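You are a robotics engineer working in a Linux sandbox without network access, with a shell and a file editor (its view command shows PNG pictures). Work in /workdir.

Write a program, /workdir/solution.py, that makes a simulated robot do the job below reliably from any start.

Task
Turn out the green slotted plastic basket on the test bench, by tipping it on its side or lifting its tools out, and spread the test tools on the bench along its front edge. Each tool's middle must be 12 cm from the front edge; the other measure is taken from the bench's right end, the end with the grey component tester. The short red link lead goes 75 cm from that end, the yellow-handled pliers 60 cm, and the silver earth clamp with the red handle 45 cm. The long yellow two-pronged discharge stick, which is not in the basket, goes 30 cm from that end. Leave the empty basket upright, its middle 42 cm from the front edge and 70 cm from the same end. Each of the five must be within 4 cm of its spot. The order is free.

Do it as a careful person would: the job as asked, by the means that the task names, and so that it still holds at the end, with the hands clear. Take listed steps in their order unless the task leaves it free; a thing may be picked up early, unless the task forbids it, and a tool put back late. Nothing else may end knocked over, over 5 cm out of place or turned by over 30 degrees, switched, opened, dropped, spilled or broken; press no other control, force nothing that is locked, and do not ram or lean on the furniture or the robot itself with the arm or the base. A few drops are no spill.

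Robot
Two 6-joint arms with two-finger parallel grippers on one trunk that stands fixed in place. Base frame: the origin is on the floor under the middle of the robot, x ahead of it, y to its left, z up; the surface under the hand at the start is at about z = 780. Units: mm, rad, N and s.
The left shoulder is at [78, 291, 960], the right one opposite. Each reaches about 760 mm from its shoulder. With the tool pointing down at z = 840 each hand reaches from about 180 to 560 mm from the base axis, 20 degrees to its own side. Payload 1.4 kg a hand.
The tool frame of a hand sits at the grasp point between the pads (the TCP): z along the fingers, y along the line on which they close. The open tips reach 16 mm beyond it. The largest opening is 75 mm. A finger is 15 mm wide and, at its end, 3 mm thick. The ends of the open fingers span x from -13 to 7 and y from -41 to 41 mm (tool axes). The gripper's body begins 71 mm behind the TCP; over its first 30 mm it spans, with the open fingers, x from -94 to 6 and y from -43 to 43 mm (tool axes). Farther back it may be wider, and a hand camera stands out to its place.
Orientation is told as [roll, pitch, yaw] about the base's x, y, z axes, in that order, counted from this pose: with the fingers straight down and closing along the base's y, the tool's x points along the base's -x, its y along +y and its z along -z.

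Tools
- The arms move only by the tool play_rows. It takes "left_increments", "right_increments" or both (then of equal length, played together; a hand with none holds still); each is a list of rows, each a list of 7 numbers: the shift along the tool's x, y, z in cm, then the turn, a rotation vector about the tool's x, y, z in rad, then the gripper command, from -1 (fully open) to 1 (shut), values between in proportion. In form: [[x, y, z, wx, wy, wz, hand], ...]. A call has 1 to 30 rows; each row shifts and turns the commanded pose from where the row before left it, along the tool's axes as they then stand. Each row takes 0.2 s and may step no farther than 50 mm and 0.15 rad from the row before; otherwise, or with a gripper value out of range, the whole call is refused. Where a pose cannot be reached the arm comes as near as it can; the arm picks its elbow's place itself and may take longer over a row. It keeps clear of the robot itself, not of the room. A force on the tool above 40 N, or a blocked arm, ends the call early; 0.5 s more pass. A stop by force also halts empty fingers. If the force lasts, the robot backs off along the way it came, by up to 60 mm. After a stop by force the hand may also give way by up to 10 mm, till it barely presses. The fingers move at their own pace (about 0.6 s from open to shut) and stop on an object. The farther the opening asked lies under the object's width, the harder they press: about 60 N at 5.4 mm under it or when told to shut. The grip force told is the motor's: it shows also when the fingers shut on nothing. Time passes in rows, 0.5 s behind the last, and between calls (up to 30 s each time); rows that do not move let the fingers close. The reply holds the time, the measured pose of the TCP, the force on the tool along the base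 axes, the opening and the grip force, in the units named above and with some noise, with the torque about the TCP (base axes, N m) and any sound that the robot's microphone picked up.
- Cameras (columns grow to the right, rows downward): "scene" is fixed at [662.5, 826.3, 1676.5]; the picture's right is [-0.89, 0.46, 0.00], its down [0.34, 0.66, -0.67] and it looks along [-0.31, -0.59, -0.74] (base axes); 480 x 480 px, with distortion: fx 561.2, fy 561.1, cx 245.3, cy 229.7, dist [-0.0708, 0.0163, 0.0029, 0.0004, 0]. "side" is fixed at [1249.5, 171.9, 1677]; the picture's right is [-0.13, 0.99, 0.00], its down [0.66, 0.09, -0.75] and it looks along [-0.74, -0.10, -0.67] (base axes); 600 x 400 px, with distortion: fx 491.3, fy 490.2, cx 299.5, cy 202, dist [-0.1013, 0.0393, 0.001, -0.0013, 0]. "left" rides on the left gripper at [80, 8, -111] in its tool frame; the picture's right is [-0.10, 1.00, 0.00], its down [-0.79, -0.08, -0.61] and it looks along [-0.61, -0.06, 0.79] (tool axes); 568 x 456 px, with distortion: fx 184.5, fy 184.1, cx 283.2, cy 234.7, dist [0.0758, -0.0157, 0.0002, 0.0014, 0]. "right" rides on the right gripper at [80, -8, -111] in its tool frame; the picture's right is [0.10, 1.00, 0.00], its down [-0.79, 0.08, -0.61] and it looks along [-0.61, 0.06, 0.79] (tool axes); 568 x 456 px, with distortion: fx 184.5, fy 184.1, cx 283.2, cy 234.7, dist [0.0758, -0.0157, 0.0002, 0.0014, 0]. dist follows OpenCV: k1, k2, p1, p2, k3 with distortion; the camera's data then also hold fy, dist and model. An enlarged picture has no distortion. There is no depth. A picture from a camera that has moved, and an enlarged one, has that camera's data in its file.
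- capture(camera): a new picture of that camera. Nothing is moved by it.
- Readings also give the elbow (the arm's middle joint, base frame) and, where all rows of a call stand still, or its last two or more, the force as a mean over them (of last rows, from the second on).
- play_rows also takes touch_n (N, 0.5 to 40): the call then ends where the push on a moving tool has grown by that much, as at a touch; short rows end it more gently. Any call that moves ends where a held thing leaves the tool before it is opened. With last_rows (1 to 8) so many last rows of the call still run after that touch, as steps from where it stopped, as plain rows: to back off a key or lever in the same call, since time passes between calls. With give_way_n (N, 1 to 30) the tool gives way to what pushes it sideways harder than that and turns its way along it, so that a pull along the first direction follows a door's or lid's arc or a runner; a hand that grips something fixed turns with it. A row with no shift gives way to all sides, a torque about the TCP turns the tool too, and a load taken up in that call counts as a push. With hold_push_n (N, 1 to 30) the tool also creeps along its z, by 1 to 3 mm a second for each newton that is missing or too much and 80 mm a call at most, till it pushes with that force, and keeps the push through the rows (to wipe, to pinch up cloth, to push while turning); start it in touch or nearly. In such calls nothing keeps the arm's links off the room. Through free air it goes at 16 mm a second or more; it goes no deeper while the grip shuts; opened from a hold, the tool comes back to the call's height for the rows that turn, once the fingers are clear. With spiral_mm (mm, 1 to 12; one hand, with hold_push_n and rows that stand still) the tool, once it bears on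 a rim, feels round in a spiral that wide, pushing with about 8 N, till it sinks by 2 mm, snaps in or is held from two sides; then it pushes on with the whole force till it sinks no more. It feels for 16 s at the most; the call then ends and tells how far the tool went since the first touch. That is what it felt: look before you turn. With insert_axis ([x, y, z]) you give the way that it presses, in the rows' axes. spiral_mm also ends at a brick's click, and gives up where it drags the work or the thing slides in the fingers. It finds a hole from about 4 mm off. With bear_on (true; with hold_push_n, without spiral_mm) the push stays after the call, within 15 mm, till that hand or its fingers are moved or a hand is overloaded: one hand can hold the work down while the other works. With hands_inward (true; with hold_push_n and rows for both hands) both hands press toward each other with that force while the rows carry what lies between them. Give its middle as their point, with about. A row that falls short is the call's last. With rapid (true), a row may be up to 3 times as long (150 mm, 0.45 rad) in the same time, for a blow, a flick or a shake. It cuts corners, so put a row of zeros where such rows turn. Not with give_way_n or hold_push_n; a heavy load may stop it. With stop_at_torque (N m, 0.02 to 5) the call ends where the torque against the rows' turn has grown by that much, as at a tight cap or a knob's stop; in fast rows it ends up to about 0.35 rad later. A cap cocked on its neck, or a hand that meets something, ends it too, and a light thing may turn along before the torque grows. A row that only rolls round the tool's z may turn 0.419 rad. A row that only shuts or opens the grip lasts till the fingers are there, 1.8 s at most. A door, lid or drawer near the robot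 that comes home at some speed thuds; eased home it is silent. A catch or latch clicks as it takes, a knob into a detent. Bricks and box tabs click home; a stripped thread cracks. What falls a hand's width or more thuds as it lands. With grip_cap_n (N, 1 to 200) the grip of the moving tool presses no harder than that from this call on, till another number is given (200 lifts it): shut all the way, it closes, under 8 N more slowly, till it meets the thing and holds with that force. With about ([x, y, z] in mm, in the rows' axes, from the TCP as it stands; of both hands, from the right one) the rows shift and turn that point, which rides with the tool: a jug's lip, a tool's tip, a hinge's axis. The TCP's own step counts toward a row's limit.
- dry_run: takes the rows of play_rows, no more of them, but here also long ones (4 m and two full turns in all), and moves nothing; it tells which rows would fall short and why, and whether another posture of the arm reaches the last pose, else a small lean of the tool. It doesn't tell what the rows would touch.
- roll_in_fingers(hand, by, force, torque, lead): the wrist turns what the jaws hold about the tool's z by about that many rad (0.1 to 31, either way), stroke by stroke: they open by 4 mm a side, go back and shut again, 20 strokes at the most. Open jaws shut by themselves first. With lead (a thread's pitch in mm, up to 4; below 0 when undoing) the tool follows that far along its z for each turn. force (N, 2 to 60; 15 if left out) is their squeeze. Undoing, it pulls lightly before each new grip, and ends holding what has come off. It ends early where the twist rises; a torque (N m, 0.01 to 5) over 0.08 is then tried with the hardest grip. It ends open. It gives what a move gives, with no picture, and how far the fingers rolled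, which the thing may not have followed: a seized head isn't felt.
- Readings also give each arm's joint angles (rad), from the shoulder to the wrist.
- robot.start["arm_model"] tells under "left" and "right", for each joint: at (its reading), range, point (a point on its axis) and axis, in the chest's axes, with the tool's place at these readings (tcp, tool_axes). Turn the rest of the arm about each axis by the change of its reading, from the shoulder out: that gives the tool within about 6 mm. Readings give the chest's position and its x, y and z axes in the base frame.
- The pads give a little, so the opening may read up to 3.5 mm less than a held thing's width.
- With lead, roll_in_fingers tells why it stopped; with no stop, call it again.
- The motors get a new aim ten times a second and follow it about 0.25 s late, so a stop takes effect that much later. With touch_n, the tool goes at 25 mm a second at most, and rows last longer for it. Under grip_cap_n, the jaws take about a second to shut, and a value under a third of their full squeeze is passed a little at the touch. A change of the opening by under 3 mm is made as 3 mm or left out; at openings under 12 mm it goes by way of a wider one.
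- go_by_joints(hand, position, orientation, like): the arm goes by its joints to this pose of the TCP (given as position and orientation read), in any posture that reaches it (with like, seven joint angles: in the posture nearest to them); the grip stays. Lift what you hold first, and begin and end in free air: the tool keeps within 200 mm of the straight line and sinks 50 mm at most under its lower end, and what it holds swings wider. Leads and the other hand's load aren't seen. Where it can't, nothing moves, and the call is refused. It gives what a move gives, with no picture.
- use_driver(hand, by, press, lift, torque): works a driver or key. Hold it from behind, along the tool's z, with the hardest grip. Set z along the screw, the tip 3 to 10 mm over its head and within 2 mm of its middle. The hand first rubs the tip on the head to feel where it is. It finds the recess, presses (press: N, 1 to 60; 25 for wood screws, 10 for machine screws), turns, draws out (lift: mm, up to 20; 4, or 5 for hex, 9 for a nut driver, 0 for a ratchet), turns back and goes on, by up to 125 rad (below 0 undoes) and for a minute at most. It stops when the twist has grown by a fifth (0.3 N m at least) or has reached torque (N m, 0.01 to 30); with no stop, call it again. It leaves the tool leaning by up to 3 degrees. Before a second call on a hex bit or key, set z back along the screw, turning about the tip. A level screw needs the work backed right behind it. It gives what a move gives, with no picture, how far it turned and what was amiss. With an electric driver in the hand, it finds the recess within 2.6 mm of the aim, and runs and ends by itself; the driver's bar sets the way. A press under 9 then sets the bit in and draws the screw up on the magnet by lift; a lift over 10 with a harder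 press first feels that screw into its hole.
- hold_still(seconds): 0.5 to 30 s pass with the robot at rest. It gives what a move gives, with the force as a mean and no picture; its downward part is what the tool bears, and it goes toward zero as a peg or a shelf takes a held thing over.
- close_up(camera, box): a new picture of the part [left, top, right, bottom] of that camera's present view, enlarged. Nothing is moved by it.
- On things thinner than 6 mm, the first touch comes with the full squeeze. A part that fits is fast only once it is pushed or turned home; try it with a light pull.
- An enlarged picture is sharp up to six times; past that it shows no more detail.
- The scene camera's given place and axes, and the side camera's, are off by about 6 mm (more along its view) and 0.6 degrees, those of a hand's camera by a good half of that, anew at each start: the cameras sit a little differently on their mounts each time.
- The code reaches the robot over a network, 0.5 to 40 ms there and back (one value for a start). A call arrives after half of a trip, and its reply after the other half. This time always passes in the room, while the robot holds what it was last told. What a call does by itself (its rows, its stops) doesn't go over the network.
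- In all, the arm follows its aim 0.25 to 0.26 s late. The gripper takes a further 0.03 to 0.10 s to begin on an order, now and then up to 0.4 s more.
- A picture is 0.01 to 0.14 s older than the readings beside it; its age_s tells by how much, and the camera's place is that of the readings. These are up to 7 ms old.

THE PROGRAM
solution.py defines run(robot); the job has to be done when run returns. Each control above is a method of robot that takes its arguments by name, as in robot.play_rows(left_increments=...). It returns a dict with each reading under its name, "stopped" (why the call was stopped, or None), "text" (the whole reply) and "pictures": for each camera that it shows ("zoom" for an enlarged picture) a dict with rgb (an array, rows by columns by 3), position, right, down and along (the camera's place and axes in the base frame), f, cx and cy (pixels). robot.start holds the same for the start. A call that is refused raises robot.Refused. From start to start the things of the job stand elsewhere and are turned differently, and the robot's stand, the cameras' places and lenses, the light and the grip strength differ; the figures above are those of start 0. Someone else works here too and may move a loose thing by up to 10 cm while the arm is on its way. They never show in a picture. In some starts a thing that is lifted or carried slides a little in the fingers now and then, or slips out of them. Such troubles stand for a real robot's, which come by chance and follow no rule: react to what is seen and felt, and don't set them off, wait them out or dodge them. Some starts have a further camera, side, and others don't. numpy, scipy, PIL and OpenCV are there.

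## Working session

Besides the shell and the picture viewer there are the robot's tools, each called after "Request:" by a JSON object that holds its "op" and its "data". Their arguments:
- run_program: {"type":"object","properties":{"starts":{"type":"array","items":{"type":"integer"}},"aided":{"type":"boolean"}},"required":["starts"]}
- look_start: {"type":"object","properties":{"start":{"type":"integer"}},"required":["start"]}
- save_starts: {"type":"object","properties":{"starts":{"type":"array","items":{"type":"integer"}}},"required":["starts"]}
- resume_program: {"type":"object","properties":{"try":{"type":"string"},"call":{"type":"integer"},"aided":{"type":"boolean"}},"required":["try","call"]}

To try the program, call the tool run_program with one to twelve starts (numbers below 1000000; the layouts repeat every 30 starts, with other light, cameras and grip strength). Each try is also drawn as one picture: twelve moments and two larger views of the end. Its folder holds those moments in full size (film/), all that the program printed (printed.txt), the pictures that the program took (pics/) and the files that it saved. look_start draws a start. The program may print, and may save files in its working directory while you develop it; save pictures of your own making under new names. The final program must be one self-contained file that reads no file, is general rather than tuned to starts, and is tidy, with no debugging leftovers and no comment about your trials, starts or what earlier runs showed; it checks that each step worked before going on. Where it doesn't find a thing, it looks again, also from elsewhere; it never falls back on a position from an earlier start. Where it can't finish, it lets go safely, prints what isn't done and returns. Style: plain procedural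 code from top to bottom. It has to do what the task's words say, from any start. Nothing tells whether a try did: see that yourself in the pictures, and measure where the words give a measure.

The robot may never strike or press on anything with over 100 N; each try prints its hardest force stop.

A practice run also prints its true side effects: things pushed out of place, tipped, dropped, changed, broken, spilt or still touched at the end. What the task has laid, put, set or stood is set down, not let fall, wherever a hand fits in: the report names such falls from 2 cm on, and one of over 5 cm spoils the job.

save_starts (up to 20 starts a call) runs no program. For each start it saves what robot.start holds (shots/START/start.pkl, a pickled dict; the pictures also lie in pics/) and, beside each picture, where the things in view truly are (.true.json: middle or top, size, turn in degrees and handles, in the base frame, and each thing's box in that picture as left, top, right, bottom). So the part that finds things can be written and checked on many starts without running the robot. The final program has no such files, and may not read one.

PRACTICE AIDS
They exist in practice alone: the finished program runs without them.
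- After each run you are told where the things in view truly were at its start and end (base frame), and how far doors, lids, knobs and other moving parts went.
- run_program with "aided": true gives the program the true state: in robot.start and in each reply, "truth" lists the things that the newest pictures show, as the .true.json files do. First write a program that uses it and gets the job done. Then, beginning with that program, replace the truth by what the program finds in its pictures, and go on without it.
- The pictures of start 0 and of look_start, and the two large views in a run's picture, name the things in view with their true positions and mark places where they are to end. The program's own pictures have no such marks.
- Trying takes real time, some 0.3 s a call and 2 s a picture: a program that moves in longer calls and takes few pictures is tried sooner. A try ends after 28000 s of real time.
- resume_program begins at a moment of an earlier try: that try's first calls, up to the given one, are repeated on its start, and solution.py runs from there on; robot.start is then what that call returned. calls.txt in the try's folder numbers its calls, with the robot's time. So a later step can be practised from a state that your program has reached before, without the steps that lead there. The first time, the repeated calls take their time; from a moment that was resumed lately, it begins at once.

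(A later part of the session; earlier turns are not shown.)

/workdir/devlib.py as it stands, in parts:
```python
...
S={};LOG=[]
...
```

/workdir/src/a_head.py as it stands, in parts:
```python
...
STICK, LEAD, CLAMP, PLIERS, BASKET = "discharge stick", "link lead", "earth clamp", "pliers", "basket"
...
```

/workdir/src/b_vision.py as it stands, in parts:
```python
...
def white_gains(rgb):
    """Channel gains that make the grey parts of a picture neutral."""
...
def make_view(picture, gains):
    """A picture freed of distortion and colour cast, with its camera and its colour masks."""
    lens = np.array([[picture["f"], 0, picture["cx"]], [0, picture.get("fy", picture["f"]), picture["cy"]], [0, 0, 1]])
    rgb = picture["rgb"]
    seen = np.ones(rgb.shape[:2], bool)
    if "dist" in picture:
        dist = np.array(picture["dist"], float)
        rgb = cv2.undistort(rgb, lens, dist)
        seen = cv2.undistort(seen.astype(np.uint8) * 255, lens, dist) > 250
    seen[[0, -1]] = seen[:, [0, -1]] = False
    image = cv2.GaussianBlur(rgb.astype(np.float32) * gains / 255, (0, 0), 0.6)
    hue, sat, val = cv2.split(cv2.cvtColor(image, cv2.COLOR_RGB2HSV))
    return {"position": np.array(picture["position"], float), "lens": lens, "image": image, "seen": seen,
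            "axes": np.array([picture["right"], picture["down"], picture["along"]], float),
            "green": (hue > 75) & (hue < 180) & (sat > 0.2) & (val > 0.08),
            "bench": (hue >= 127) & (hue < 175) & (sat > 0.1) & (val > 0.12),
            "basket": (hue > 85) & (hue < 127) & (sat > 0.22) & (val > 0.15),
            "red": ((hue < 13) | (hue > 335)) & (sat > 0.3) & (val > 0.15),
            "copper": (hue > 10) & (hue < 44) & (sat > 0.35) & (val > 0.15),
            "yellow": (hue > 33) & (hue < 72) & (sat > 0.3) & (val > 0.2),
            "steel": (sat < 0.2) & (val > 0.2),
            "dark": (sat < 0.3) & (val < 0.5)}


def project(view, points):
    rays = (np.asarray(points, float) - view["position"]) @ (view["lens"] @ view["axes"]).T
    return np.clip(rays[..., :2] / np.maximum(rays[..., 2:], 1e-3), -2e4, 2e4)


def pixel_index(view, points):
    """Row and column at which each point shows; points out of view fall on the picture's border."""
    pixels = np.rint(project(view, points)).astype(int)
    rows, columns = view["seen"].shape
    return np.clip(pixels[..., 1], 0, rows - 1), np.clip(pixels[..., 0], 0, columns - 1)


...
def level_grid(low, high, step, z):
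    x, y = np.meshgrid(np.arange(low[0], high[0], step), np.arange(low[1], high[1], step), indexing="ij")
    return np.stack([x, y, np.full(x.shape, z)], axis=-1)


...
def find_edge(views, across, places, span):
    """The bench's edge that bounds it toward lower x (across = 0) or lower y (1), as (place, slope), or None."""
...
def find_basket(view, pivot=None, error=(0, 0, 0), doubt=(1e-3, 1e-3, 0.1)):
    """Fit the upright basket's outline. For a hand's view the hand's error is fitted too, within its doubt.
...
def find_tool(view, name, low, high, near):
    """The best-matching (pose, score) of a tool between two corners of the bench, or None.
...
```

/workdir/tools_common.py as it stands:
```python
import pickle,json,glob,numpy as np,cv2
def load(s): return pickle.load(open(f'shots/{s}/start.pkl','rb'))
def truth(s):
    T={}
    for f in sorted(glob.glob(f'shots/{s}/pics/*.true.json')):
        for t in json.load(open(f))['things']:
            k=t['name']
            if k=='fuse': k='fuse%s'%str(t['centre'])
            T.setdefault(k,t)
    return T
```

View /workdir/v/a.png

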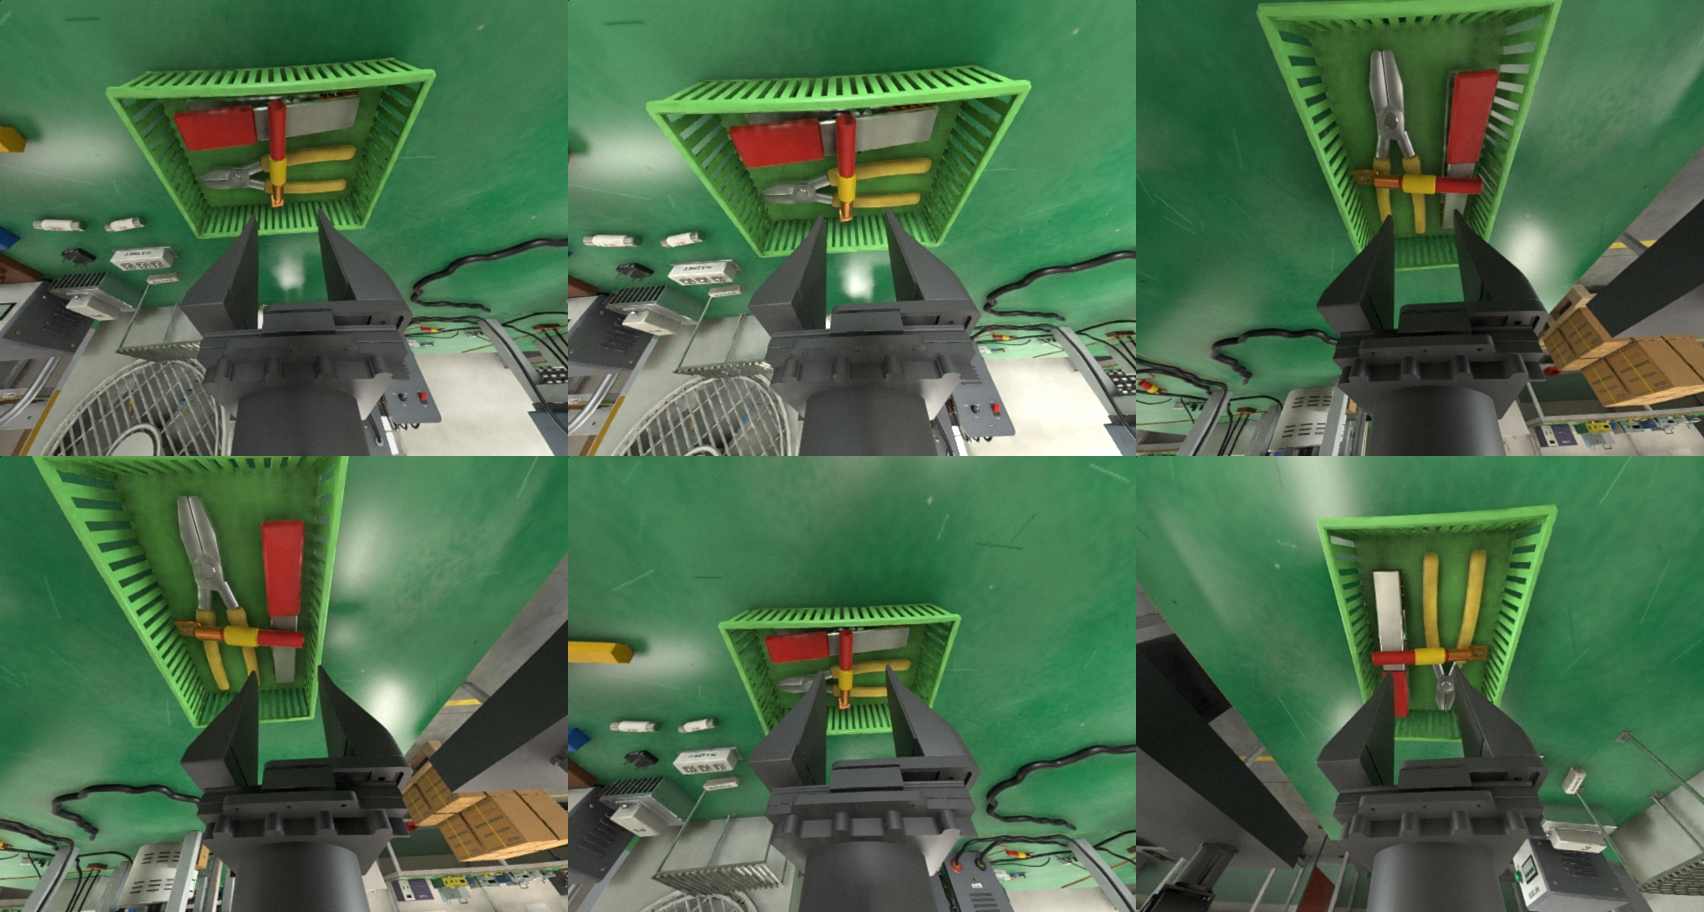

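```bash
cd /workdir; cat > t5.py <<'E'
from tools_common import *
exec(open('src/a_head.py').read()+open('src/b_vision.py').read())
rows=[]
for s,cam in [(3,'scene'),(5,'side'),(12,'scene'),(2,'side')]:
    d=load(s);c=d['pictures'][cam]; v=make_view(c,white_gains(c['rgb']))
    T=truth(s);st=T['test bench front strip']['top']; fx,ey=st[0]-130,st[1]-560
    g=level_grid((0,-650),(450,650),2.0,780); i=pixel_index(v,g)
    im=np.clip(v['image'][i]*255,0,255).astype(np.uint8); m=np.dstack([v['bench'][i]*255]*3).astype(np.uint8)
    hsv=cv2.cvtColor(v['image'],cv2.COLOR_RGB2HSV)[i]
    for x in (fx-60,fx-30,fx-10,fx+10,fx+30): print(s,cam,x-fx,np.percentile(hsv[int(x/2),200:500],[20,50,80],axis=0).round(2).T.tolist())
    rows.append(np.hstack([im,m]))
cv2.imwrite('v/a.png',np.vstack(rows)[...,::-1])
cr=[]
for s,cam in [(4,'side'),(15,'scene'),(0,'scene'),(9,'scene')]:
    d=load(s);c=d['pictures'][cam]; v=make_view(c,white_gains(c['rgb']))
    u=project(v,truth(s)['discharge stick']['centre']).astype(int)
    sl=np.s_[max(u[1]-50,0):max(u[1]-50,0)+100,max(u[0]-50,0):max(u[0]-50,0)+100]
    im=np.clip(v['image'][sl]*255,0,255).astype(np.uint8)
    m=np.dstack([v['copper'][sl]*255,v['yellow'][sl]*255,v['steel'][sl]*255]).astype(np.uint8)
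    cr.append(cv2.resize(np.vstack([im,m]),None,fx=3.2,fy=3.2,interpolation=cv2.INTER_NEAREST))
cv2.imwrite('v/b.png',np.hstack(cr)[...,::-1])
E
python3 t5.py
```

```text
3 scene -60.0 [[228.26, 236.5, 251.14], [0.05, 0.06, 0.07], [0.25, 0.36, 0.45]]
3 scene -30.0 [[148.09, 160.76, 184.82], [0.05, 0.1, 0.12], [0.13, 0.14, 0.22]]
3 scene -10.0 [[150.99, 162.19, 174.24], [0.09, 0.11, 0.13], [0.13, 0.14, 0.15]]
3 scene 10.0 [[146.92, 153.1, 159.62], [0.16, 0.2, 0.25], [0.14, 0.14, 0.15]]
3 scene 30.0 [[144.82, 147.7, 149.47], [0.5, 0.62, 0.7], [0.23, 0.24, 0.26]]
5 side -60.0 [[211.45, 245.26, 259.34], [0.03, 0.06, 0.08], [0.23, 0.26, 0.31]]
5 side -30.0 [[155.64, 164.23, 228.75], [0.03, 0.13, 0.19], [0.13, 0.14, 0.25]]
5 side -10.0 [[154.06, 164.9, 211.8], [0.03, 0.15, 0.2], [0.13, 0.13, 0.25]]
5 side 10.0 [[147.79, 150.59, 180.58], [0.06, 0.48, 0.61], [0.17, 0.21, 0.24]]
5 side 30.0 [[146.47, 148.92, 166.71], [0.12, 0.5, 0.64], [0.24, 0.29, 0.32]]
12 scene -60.0 [[149.4, 156.05, 161.35], [0.19, 0.21, 0.25], [0.1, 0.11, 0.11]]
12 scene -30.0 [[147.94, 154.56, 163.02], [0.19, 0.22, 0.25], [0.1, 0.11, 0.11]]
12 scene -10.0 [[145.97, 147.98, 149.84], [0.53, 0.64, 0.71], [0.15, 0.16, 0.18]]
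12 scene 10.0 [[146.9, 150.05, 151.08], [0.54, 0.68, 0.73], [0.23, 0.25, 0.26]]
12 scene 30.0 [[147.53, 149.48, 150.47], [0.52, 0.61, 0.66], [0.33, 0.34, 0.35]]
2 side -60.0 [[149.3, 164.04, 224.15], [0.04, 0.12, 0.15], [0.15, 0.16, 0.2]]
2 side -30.0 [[165.5, 210.51, 250.53], [0.02, 0.04, 0.08], [0.11, 0.19, 0.53]]
2 side -10.0 [[126.5, 144.94, 231.61], [0.04, 0.06, 0.1], [0.19, 0.28, 0.53]]
2 side 10.0 [[151.12, 163.28, 184.61], [0.05, 0.11, 0.29], [0.19, 0.61, 0.84]]
2 side 30.0 [[148.44, 162.84, 194.17], [0.07, 0.13, 0.35], [0.21, 0.56, 0.86]]
```

View /workdir/v/a.png

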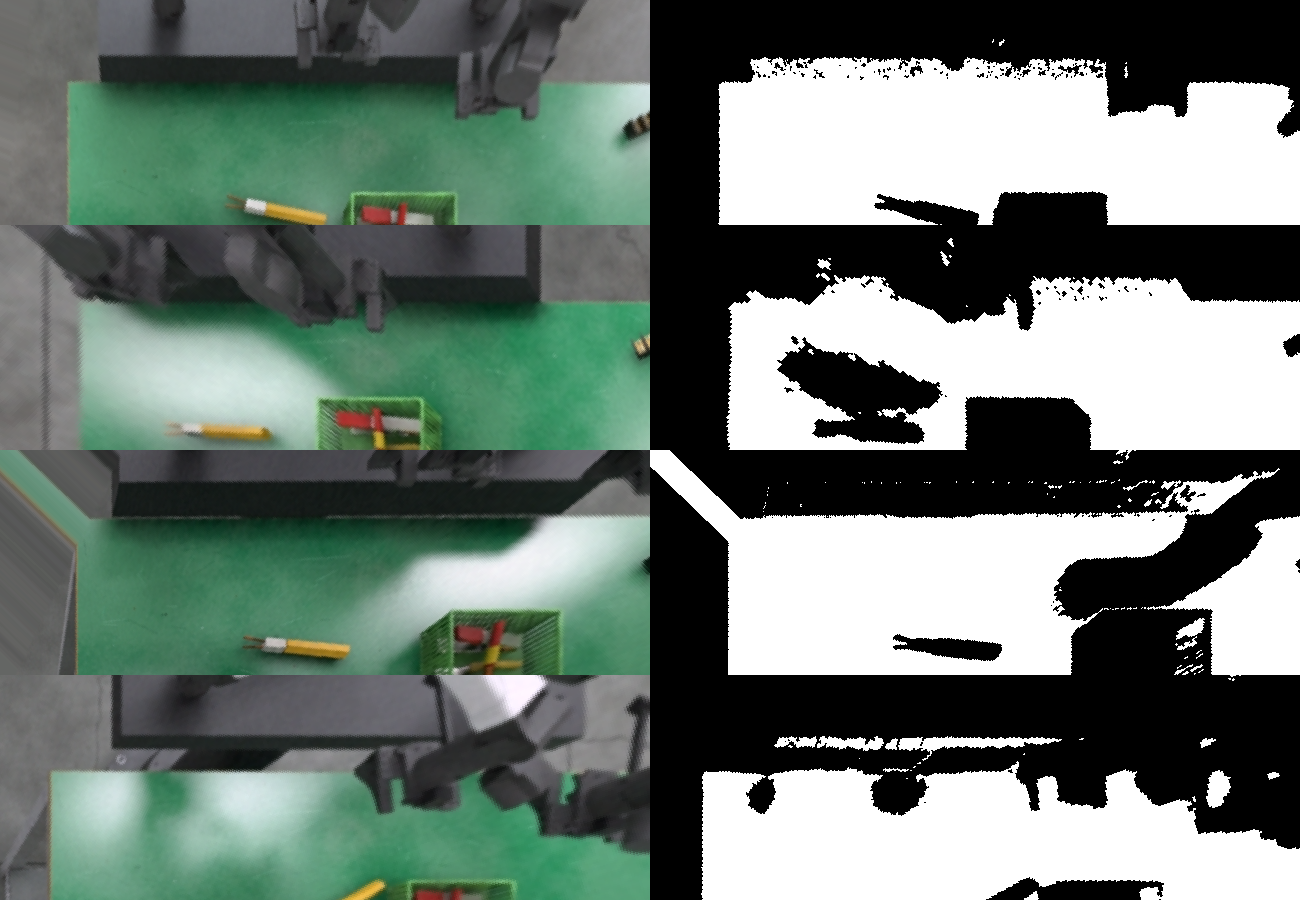

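View /workdir/v/b.png

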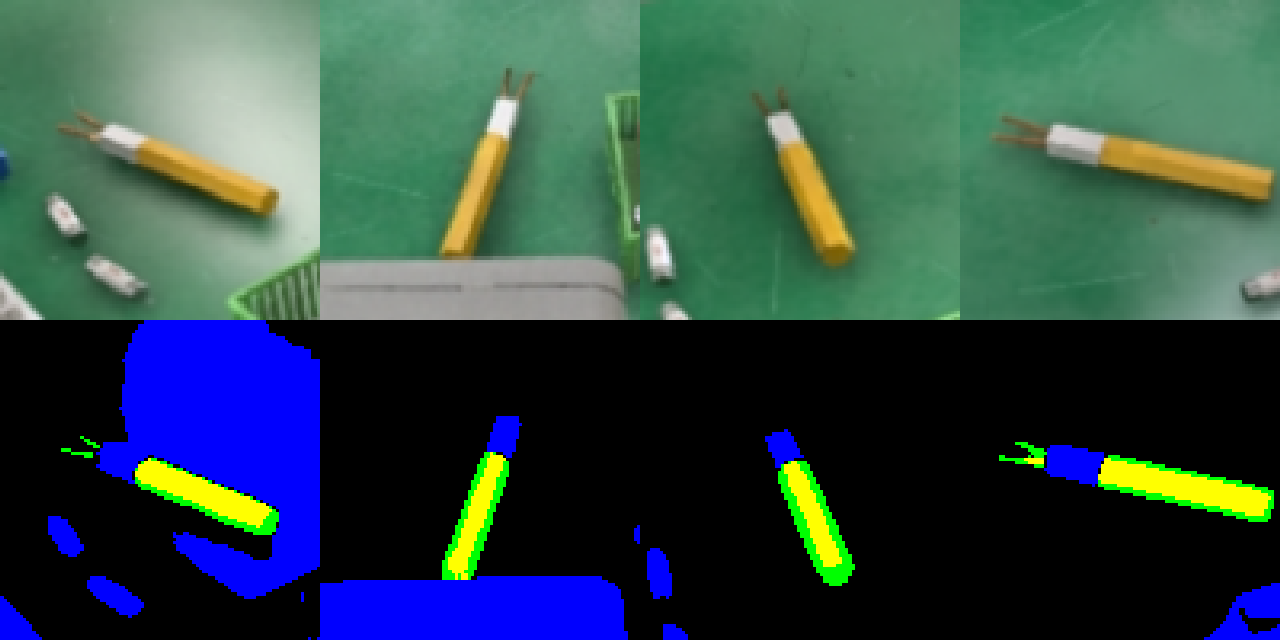

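```bash
cd /workdir; python3 - <<'E'
s=open('src/b_vision.py').read()
s=s.replace('''"bench": (hue >= 127) & (hue < 175) & (sat > 0.1) & (val > 0.12),''','''"bench": (hue >= 127) & (hue < 175) & (sat * val > 0.055),''')
open('src/b_vision.py','w').write(s)
E
cat > t6.py <<'E'
from tools_common import *
import time
exec(open('src/a_head.py').read()+open('src/b_vision.py').read())
E={'scene':[],'side':[]}
for s in range(20):
    d=load(s);T=truth(s)
    st=T['test bench front strip']['top']; fx,ey=st[0]-130,st[1]-560
    b=np.array(T['mesh basket']['centre'][:2]); k=T['discharge stick']
    for cam in ['scene','side']:
        c=d['pictures'][cam]; v=make_view(c,white_gains(c['rgb']))
        f=find_edge([v],0,(50,400),(-500,600)); 
        e=find_edge([v],1,(-800,-200),(f[0],f[0]+400)) if f else None
        B=find_basket(v); S=find_tool(v,STICK,(fx,ey),(850,ey+1150),False)
        def bc(p): return np.array([p[0]-f[0]-f[1]*p[1],p[1]-e[0]-e[1]*(fx+150)+f[1]*(p[0]-fx-150)])
        print(s,cam[:2],np.round(c['position']),'fx',fx,'front',f and (round(f[0]+f[1]*50-fx),round(f[1],3)),'end',e and (round(e[0]+e[1]*(fx+120)-ey),round(e[1],3)),'basket abs',(B[0][:2]-b).round(0),'rel',(bc(B[0])-(b-(fx,ey))).round(0),
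          'stick rel',(bc(S[0])-(np.array(k['centre'][:2])-(fx,ey))).round(0),round(S[1],2))
E
python3 t6.py | sed 's/np.float64//g'
```

```text
0 sc [ 662.  826. 1676.] fx 200.0 front (6, (-0.008)) end (3, (-0.015)) basket abs [2. 5.] rel [-3.  1.] stick rel [-5.  4.] 0.71
0 si [1250.  172. 1677.] fx 200.0 front (-8, (0.0)) end (-13, (0.008)) basket abs [-3. -7.] rel [5. 5.] stick rel [5. 6.] 0.67
1 sc [ 922.  605. 1790.] fx 250.0 front (14, (-0.015)) end (17, (-0.015)) basket abs [6. 2.] rel [ -5. -17.] stick rel [ -2. -13.] 0.56
1 si [ 384.  984. 2057.] fx 250.0 front (6, (0.0)) end (0, (0.0)) basket abs [ 4. -0.] rel [-2. -0.] stick rel [4. 1.] 0.59
2 sc [1065.  204. 1820.] fx 200.0 front (-32, (0.0)) end (-19, (0.015)) basket abs [-22.  -7.] rel [10. 11.] stick rel [ 8. 13.] 0.62
2 si [ 696. -818. 2098.] fx 200.0 front (-8, (0.0)) end (4, (0.0)) basket abs [-5.  2.] rel [ 3. -2.] stick rel [-4.  6.] 0.64
3 sc [1188. -348. 2076.] fx 150.0 front (14, (0.0)) end (-12, (0.0)) basket abs [ 11. -15.] rel [-3. -3.] stick rel [-1.  2.] 0.62
3 si [1037.  264. 1802.] fx 150.0 front (8, (0.008)) end (3, (-0.008)) basket abs [7. 0.] rel [-2. -1.] stick rel [-1.  2.] 0.61
4 sc [  741. -1174.  1704.] fx 200.0 front (-16, (-0.015)) end (-13, (0.015)) basket abs [-28. -27.] rel [ -9. -17.] stick rel [-12.  -5.] 0.62
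4 si [ 918.  801. 1521.] fx 200.0 front (-2, (0.0)) end (-11, (-0.008)) basket abs [-2. -4.] rel [0. 8.] stick rel [-22.  79.] 0.71
5 sc [1070.  -94. 1789.] fx 150.0 front (-6, (0.008)) end (0, (0.0)) basket abs [-5.  1.] rel [-0.  2.] stick rel [3. 1.] 0.59
5 si [1027.  922. 1905.] fx 150.0 front (2, (0.0)) end (7, (-0.015)) basket abs [0. 2.] rel [-2. -5.] stick rel [1. 3.] 0.68
6 sc [ 942. -525. 1782.] fx 250.0 front (-8, (0.0)) end (19, (-0.008)) basket abs [-3. 20.] rel [5. 2.] stick rel [2. 6.] 0.69
6 si [ 828.  620. 1782.] fx 250.0 front (-4, (0.0)) end (-4, (0.0)) basket abs [-5. -2.] rel [-1.  2.] stick rel [-1.  6.] 0.61
7 sc [ 105.  578. 1811.] fx 200.0 front (8, (0.0)) end (-9, (-0.008)) basket abs [ 7. -4.] rel [-1.  6.] stick rel [-1.  7.] 0.62
7 si [ 838.  541. 1812.] fx 200.0 front (8, (0.0)) end (-3, (-0.015)) basket abs [ 6. -4.] rel [-2. -1.] stick rel [-0.  2.] 0.67
8 sc [1173.  -56. 1734.] fx 200.0 front (-28, (-0.015)) end (-2, (0.008)) basket abs [-23.  -3.] rel [ 7. -2.] stick rel [-1. -3.] 0.69
8 si [ 583. -791. 1553.] fx 200.0 front (-2, (-0.008)) end (8, (0.0)) basket abs [-1.  7.] rel [ 2. -2.] stick rel [-5. -1.] 0.63
9 sc [1098. -531. 1626.] fx 200.0 front (-2, (0.0)) end (17, (-0.008)) basket abs [-12.  32.] rel [-10.  16.] stick rel [ 2. -6.] 0.62
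9 si [ 777. 1082. 1843.] fx 200.0 front (0, (0.0)) end (-9, (-0.008)) basket abs [-2. -5.] rel [-2.  4.] stick rel [ 1. 10.] 0.65
10 sc [ 799.  932. 1512.] fx 250.0 front (-10, (-0.008)) end (2, (0.022)) basket abs [-11.  -2.] rel [-0. -6.] stick rel [-1.  5.] 0.59
10 si [ 1036. -1006.  1740.] fx 250.0 front (-8, (0.0)) end (13, (-0.008)) basket abs [-7. 12.] rel [1. 0.] stick rel [-1.  8.] 0.64
11 sc [1098.  -41. 1809.] fx 200.0 front (-14, (0.015)) end (-4, (-0.008)) basket abs [-7. -3.] rel [4. 3.] stick rel [5. 1.] 0.62
11 si [ 583. -610. 1809.] fx 200.0 front (-2, (-0.008)) end (6, (0.0)) basket abs [-5.  5.] rel [-1. -2.] stick rel [-4. -6.] 0.7
12 sc [ 951. -606. 1602.] fx 150.0 front (-14, (0.0)) end (6, (0.0)) basket abs [-14.  14.] rel [0. 8.] stick rel [1. 8.] 0.65
12 si [ 884. 1107. 1808.] fx 150.0 front (-6, (0.0)) end (-3, (-0.008)) basket abs [-7. -0.] rel [-1.  3.] stick rel [-1.  8.] 0.7
13 sc [1158.   66. 1751.] fx 150.0 front (0, (-0.008)) end (-7, (0.015)) basket abs [-0. -6.] rel [-0. -0.] stick rel [2. 2.] 0.63
13 si [ 738. -581. 1801.] fx 150.0 front (-2, (0.008)) end (7, (-0.008)) basket abs [-3.  3.] rel [-1. -2.] stick rel [ 2. -1.] 0.64
14 sc [1127. -397. 1662.] fx 200.0 front (-26, (-0.008)) end (6, (0.0)) basket abs [-15.  14.] rel [12.  6.] stick rel [11.  6.] 0.66
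14 si [1064.  946. 1892.] fx 200.0 front (0, (-0.008)) end (-3, (-0.015)) basket abs [ 1. -2.] rel [1. 0.] stick rel [-1.  4.] 0.68
15 sc [1231.  -56. 1691.] fx 200.0 front (-8, (0.008)) end (7, (-0.008)) basket abs [-4.  5.] rel [3. 0.] stick rel [ 71. -21.] 0.69
15 si [ 921. -573. 1691.] fx 200.0 front (-20, (-0.008)) end (12, (0.0)) basket abs [-13.  17.] rel [8. 4.] stick rel [10. -0.] 0.7
16 sc [ 842. -772. 1550.] fx 150.0 front (4, (-0.008)) end (-4, (0.0)) basket abs [ 0. -8.] rel [-3. -5.] stick rel [-10.  -9.] 0.57Traceback (most recent call last):
  File "/workdir/t6.py", line 15, in <module>
    print(s,cam[:2],np.round(c['position']),'fx',fx,'front',f and (round(f[0]+f[1]*50-fx),round(f[1],3)),'end',e and (round(e[0]+e[1]*(fx+120)-ey),round(e[1],3)),'basket abs',(B[0][:2]-b).round(0),'rel',(bc(B[0])-(b-(fx,ey))).round(0),
                                                                                                                                                                                                            ~~^^^^^^
  File "/workdir/t6.py", line 14, in bc
    def bc(p): return np.array([p[0]-f[0]-f[1]*p[1],p[1]-e[0]-e[1]*(fx+150)+f[1]*(p[0]-fx-150)])
                                                         ~^^^
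TypeError: 'NoneType' object is not subscriptable
```

```bash
cd /workdir; cat > t7.py <<'E'
from tools_common import *
exec(open('src/a_head.py').read()+open('src/b_vision.py').read())
out=[]
for s,cam in [(0,'scene'),(0,'side'),(3,'scene'),(2,'side')]:
    d=load(s);c=d['pictures'][cam]; v=make_view(c,white_gains(c['rgb']))
    im=cv2.resize((np.clip(v['image'],0,1)**0.6*255).astype(np.uint8),None,fx=1.5,fy=1.5)
    X,Y,Z0,Z1=110,440,790,850
    P=np.array([(X,-Y,Z1),(X,Y,Z1),(X,Y,Z0),(X,-Y,Z0)])
    cv2.polylines(im,[np.rint(project(v,P)*1.5).astype(np.int32)],True,(255,0,0),1)
    pad=np.zeros((560,900,3),np.uint8); pad[:min(560,im.shape[0]),:im.shape[1]]=im[:560]; out.append(pad)
cv2.imwrite('v/a.png',np.vstack([np.hstack(out[:2]),np.hstack(out[2:])])[...,::-1])
E
python3 t7.py; python3 -c "
import pickle
L=pickle.load(open('/workdir/runs/003_start0/log.pkl','rb'))
for l in L:
    if l[0]=='move' and l[1]['stopped']: print(l[1]['text']); print(l[1].keys())
L=pickle.load(open('/workdir/runs/002_start0/log.pkl','rb'))
for l in L:
    if l[0]=='move' and 'reach' in l[1]['text']: print(l[1]['text'][-600:], l[1]['stopped']); break
for l in L:
    if l[0]=='zoom': print({k:(v.shape if k=='rgb' else v) for k,v in l[3]['pictures']['zoom'].items()}); break
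"
```

```text
clock: 22.8
left_position: [331.4, 278.9, 796.1]
left_orientation: [-0.012, -0.004, 0.003]
left_force: [0.1, -0.1, 0.3]
left_wrist_torque: [-0.01, -0.01, -0.03]
left_opening: 74.8
left_grasp_force: 0.1
left_joint angles: [0.059, 0.408, 0.0, 2.119, 0.609, 1.559, 0.063]
left_elbow: [185.0, 292.0, 1201.9]
right_position: [262.5, -74.8, 996.3]
right_orientation: [-0.003, -0.004, 0.003]
right_force: [0.5, -0.1, -0.6]
right_wrist_torque: [-0.02, -0.03, -0.04]
right_opening: 75.1
right_grasp_force: 0.1
right_joint angles: [0.742, 0.239, 0.0, 1.491, 1.41, 1.576, 0.738]
right_elbow: [121.1, -244.0, 1216.0]
left joints allow a turn about the tool's z of: [2.269, -2.094]
chest position: [0.0, -0.1, 960.1]
chest axes: [[1.0, 0.0, 0.0], [0.0, 1.0, 0.0], [0.0, 0.0, 1.0]]
stopped in row 9 (left hand): the force on the tool changed by as much as was asked; the commanded pose now lies on the row's line, as far along as the tool got
dict_keys(['stopped', 'text', 'clock', 'left_position', 'left_orientation', 'left_force', 'left_wrist_torque', 'left_opening', 'left_grasp_force', 'left_joint angles', 'left_elbow', 'right_position', 'right_orientation', 'right_force', 'right_wrist_torque', 'right_opening', 'right_grasp_force', 'right_joint angles', 'right_elbow', "left joints allow a turn about the tool's z of", 'chest position', 'chest axes', 'stopped in row 9 (left hand)', 'truth', 'pictures'])Traceback (most recent call last):
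  File "<string>", line 8, in <module>
    if l[0]=='move' and 'reach' in l[1]['text']: print(l[1]['text'][-600:], l[1]['stopped']); break
       ~^^^
KeyError: 0
```

View /workdir/v/a.png

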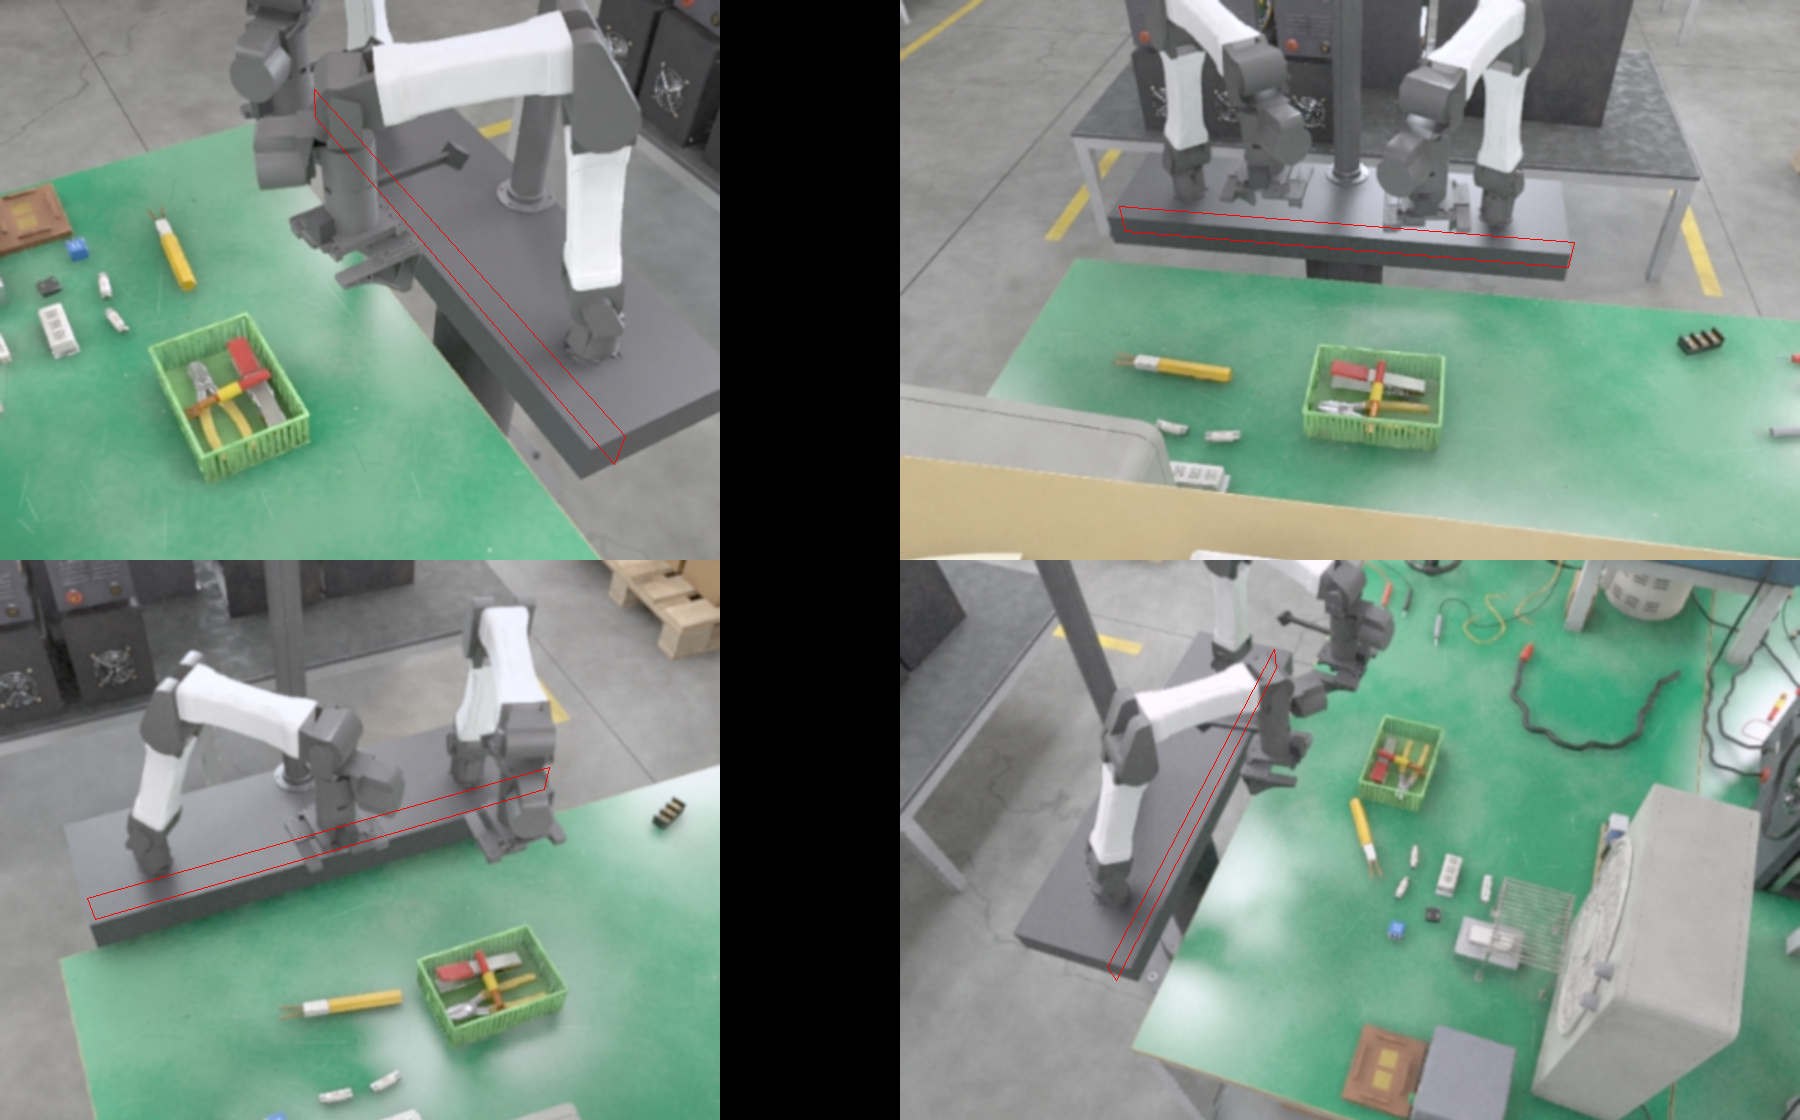

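```bash
cd /workdir; cat > t7.py <<'E'
from tools_common import *
exec(open('src/a_head.py').read()+open('src/b_vision.py').read())
d=load(0); V=[make_view(d['pictures'][c],np.ones(3,np.float32)) for c in ('scene','side')]
for px in ([(583,455),(671,254)],[(581,477),(666,279)]):
    r=least_squares(lambda p:np.concatenate([project(v,p)-np.array(u)/1.5 for v,u in zip(V,px)]),[100,400,800]); print(r.x,r.fun)
import pickle
L=pickle.load(open('/workdir/runs/003_start0/log.pkl','rb'))
for l in L:
    if l[0]=='zoom': print({k:(v.shape if k=='rgb' else v) for k,v in l[3]['pictures']['zoom'].items()}); break
for s in range(20):
    T=truth(s); st=T['test bench front strip']['top']; b=T['mesh basket']['centre']; k=T['discharge stick']
    print(s,'front',st[0]-130,'end',st[1]-560,'basket',b[:2],'u',b[0]-st[0]+130,'pliers head radial',round(np.hypot(b[0]+20-60,b[1]-45-300)),'stick',k['centre'][:2],k['yaw'], 'L/R radial',round(np.hypot(k['centre'][0]-60,k['centre'][1]-300)),round(np.hypot(k['centre'][0]-60,k['centre'][1]+300)))
E
python3 t7.py; grep -n "reach" runs/002_start0/printed.txt | cut -c1-700 | head -3
```

```text
[166.4107513  434.38349407 850.36722528] [ 0.88444252 -3.05839172  2.154863    4.30532624]
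[156.93800845 434.68533813 791.7959082 ] [ 0.42004008 -1.41803534  1.01226948  1.9648064 ]
{'position': array([1249.5,  171.9, 1677. ]), 'right': array([-0.1333,  0.9911,  0.    ]), 'down': array([ 0.661 ,  0.0889, -0.7451]), 'along': array([-0.7384, -0.0993, -0.667 ]), 'f': 2129.9, 'cx': 65.8, 'cy': 469.5, 'age_s': 0.036, 'rgb': (396, 600, 3)}
0 front 200.0 end -500.0 basket [500.0, 118.0] u 300.0 pliers head radial 513 stick [466.0, -221.0] -94.0 L/R radial 661 414
1 front 250.0 end -500.0 basket [550.0, 265.0] u 300.0 pliers head radial 516 stick [509.0, 39.0] 175.0 L/R radial 519 563
2 front 200.0 end -550.0 basket [500.0, 220.0] u 300.0 pliers head radial 477 stick [479.0, 12.0] -60.0 L/R radial 508 522
3 front 150.0 end -500.0 basket [481.0, 150.0] u 331.0 pliers head radial 482 stick [417.0, -87.0] -102.0 L/R radial 527 416
4 front 200.0 end -550.0 basket [500.0, 224.0] u 300.0 pliers head radial 476 stick [496.0, -85.0] -73.0 L/R radial 582 486
5 front 150.0 end -500.0 basket [450.0, 128.0] u 300.0 pliers head radial 464 stick [417.0, -213.0] -93.0 L/R radial 625 367
6 front 250.0 end -550.0 basket [550.0, 232.0] u 300.0 pliers head radial 522 stick [554.0, -193.0] -78.0 L/R radial 698 505
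7 front 200.0 end -550.0 basket [500.0, 221.0] u 300.0 pliers head radial 476 stick [440.0, -83.0] -146.0 L/R radial 540 438
8 front 200.0 end -450.0 basket [462.0, 200.0] u 262.0 pliers head radial 446 stick [485.0, 43.0] -1.0 L/R radial 497 546
9 front 200.0 end -550.0 basket [500.0, 219.0] u 300.0 pliers head radial 477 stick [445.0, -107.0] -138.0 L/R radial 560 431
10 front 250.0 end -500.0 basket [521.0, 150.0] u 271.0 pliers head radial 519 stick [535.0, -131.0] -73.0 L/R radial 641 504
11 front 200.0 end -500.0 basket [500.0, 278.0] u 300.0 pliers head radial 465 stick [659.0, 251.0] 53.0 L/R radial 601 814
12 front 150.0 end -500.0 basket [450.0, 278.0] u 300.0 pliers head radial 415 stick [415.0, -78.0] -96.0 L/R radial 519 419
13 front 150.0 end -550.0 basket [450.0, 84.0] u 300.0 pliers head radial 486 stick [393.0, -237.0] -116.0 L/R radial 632 339
14 front 200.0 end -500.0 basket [543.0, 150.0] u 343.0 pliers head radial 539 stick [591.0, -184.0] -91.0 L/R radial 718 544
15 front 200.0 end -500.0 basket [552.0, 150.0] u 352.0 pliers head radial 548 stick [503.0, -48.0] 162.0 L/R radial 563 510
16 front 150.0 end -550.0 basket [413.0, 100.0] u 263.0 pliers head radial 446 stick [607.0, 9.0] 24.0 L/R radial 620 628
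17 front 150.0 end -500.0 basket [450.0, 270.0] u 300.0 pliers head radial 417 stick [445.0, 38.0] -82.0 L/R radial 466 512
18 front 200.0 end -550.0 basket [500.0, 233.0] u 300.0 pliers head radial 473 stick [468.0, 3.0] -85.0 L/R radial 505 508
19 front 200.0 end -500.0 basket [481.0, 150.0] u 281.0 pliers head radial 482 stick [459.0, -129.0] -113.0 L/R radial 586 434
6:left hand would fall short: row 6, 7, 8 (row 6: joint 4 at its end (1 is at the shoulder); short by 19.0 mm and 0.0 rad; no clear posture reaches the last pose from here; it does with the tool turned by [0.0, -0.262, 0.0] rad about the base axes)
17:left hand out of reach, approached as far as the arm can: row 6 (row 6: joint 4 at its end (1 is at the shoulder); short by 24.0 mm and 0.0 rad)
29:every row is in reach
```

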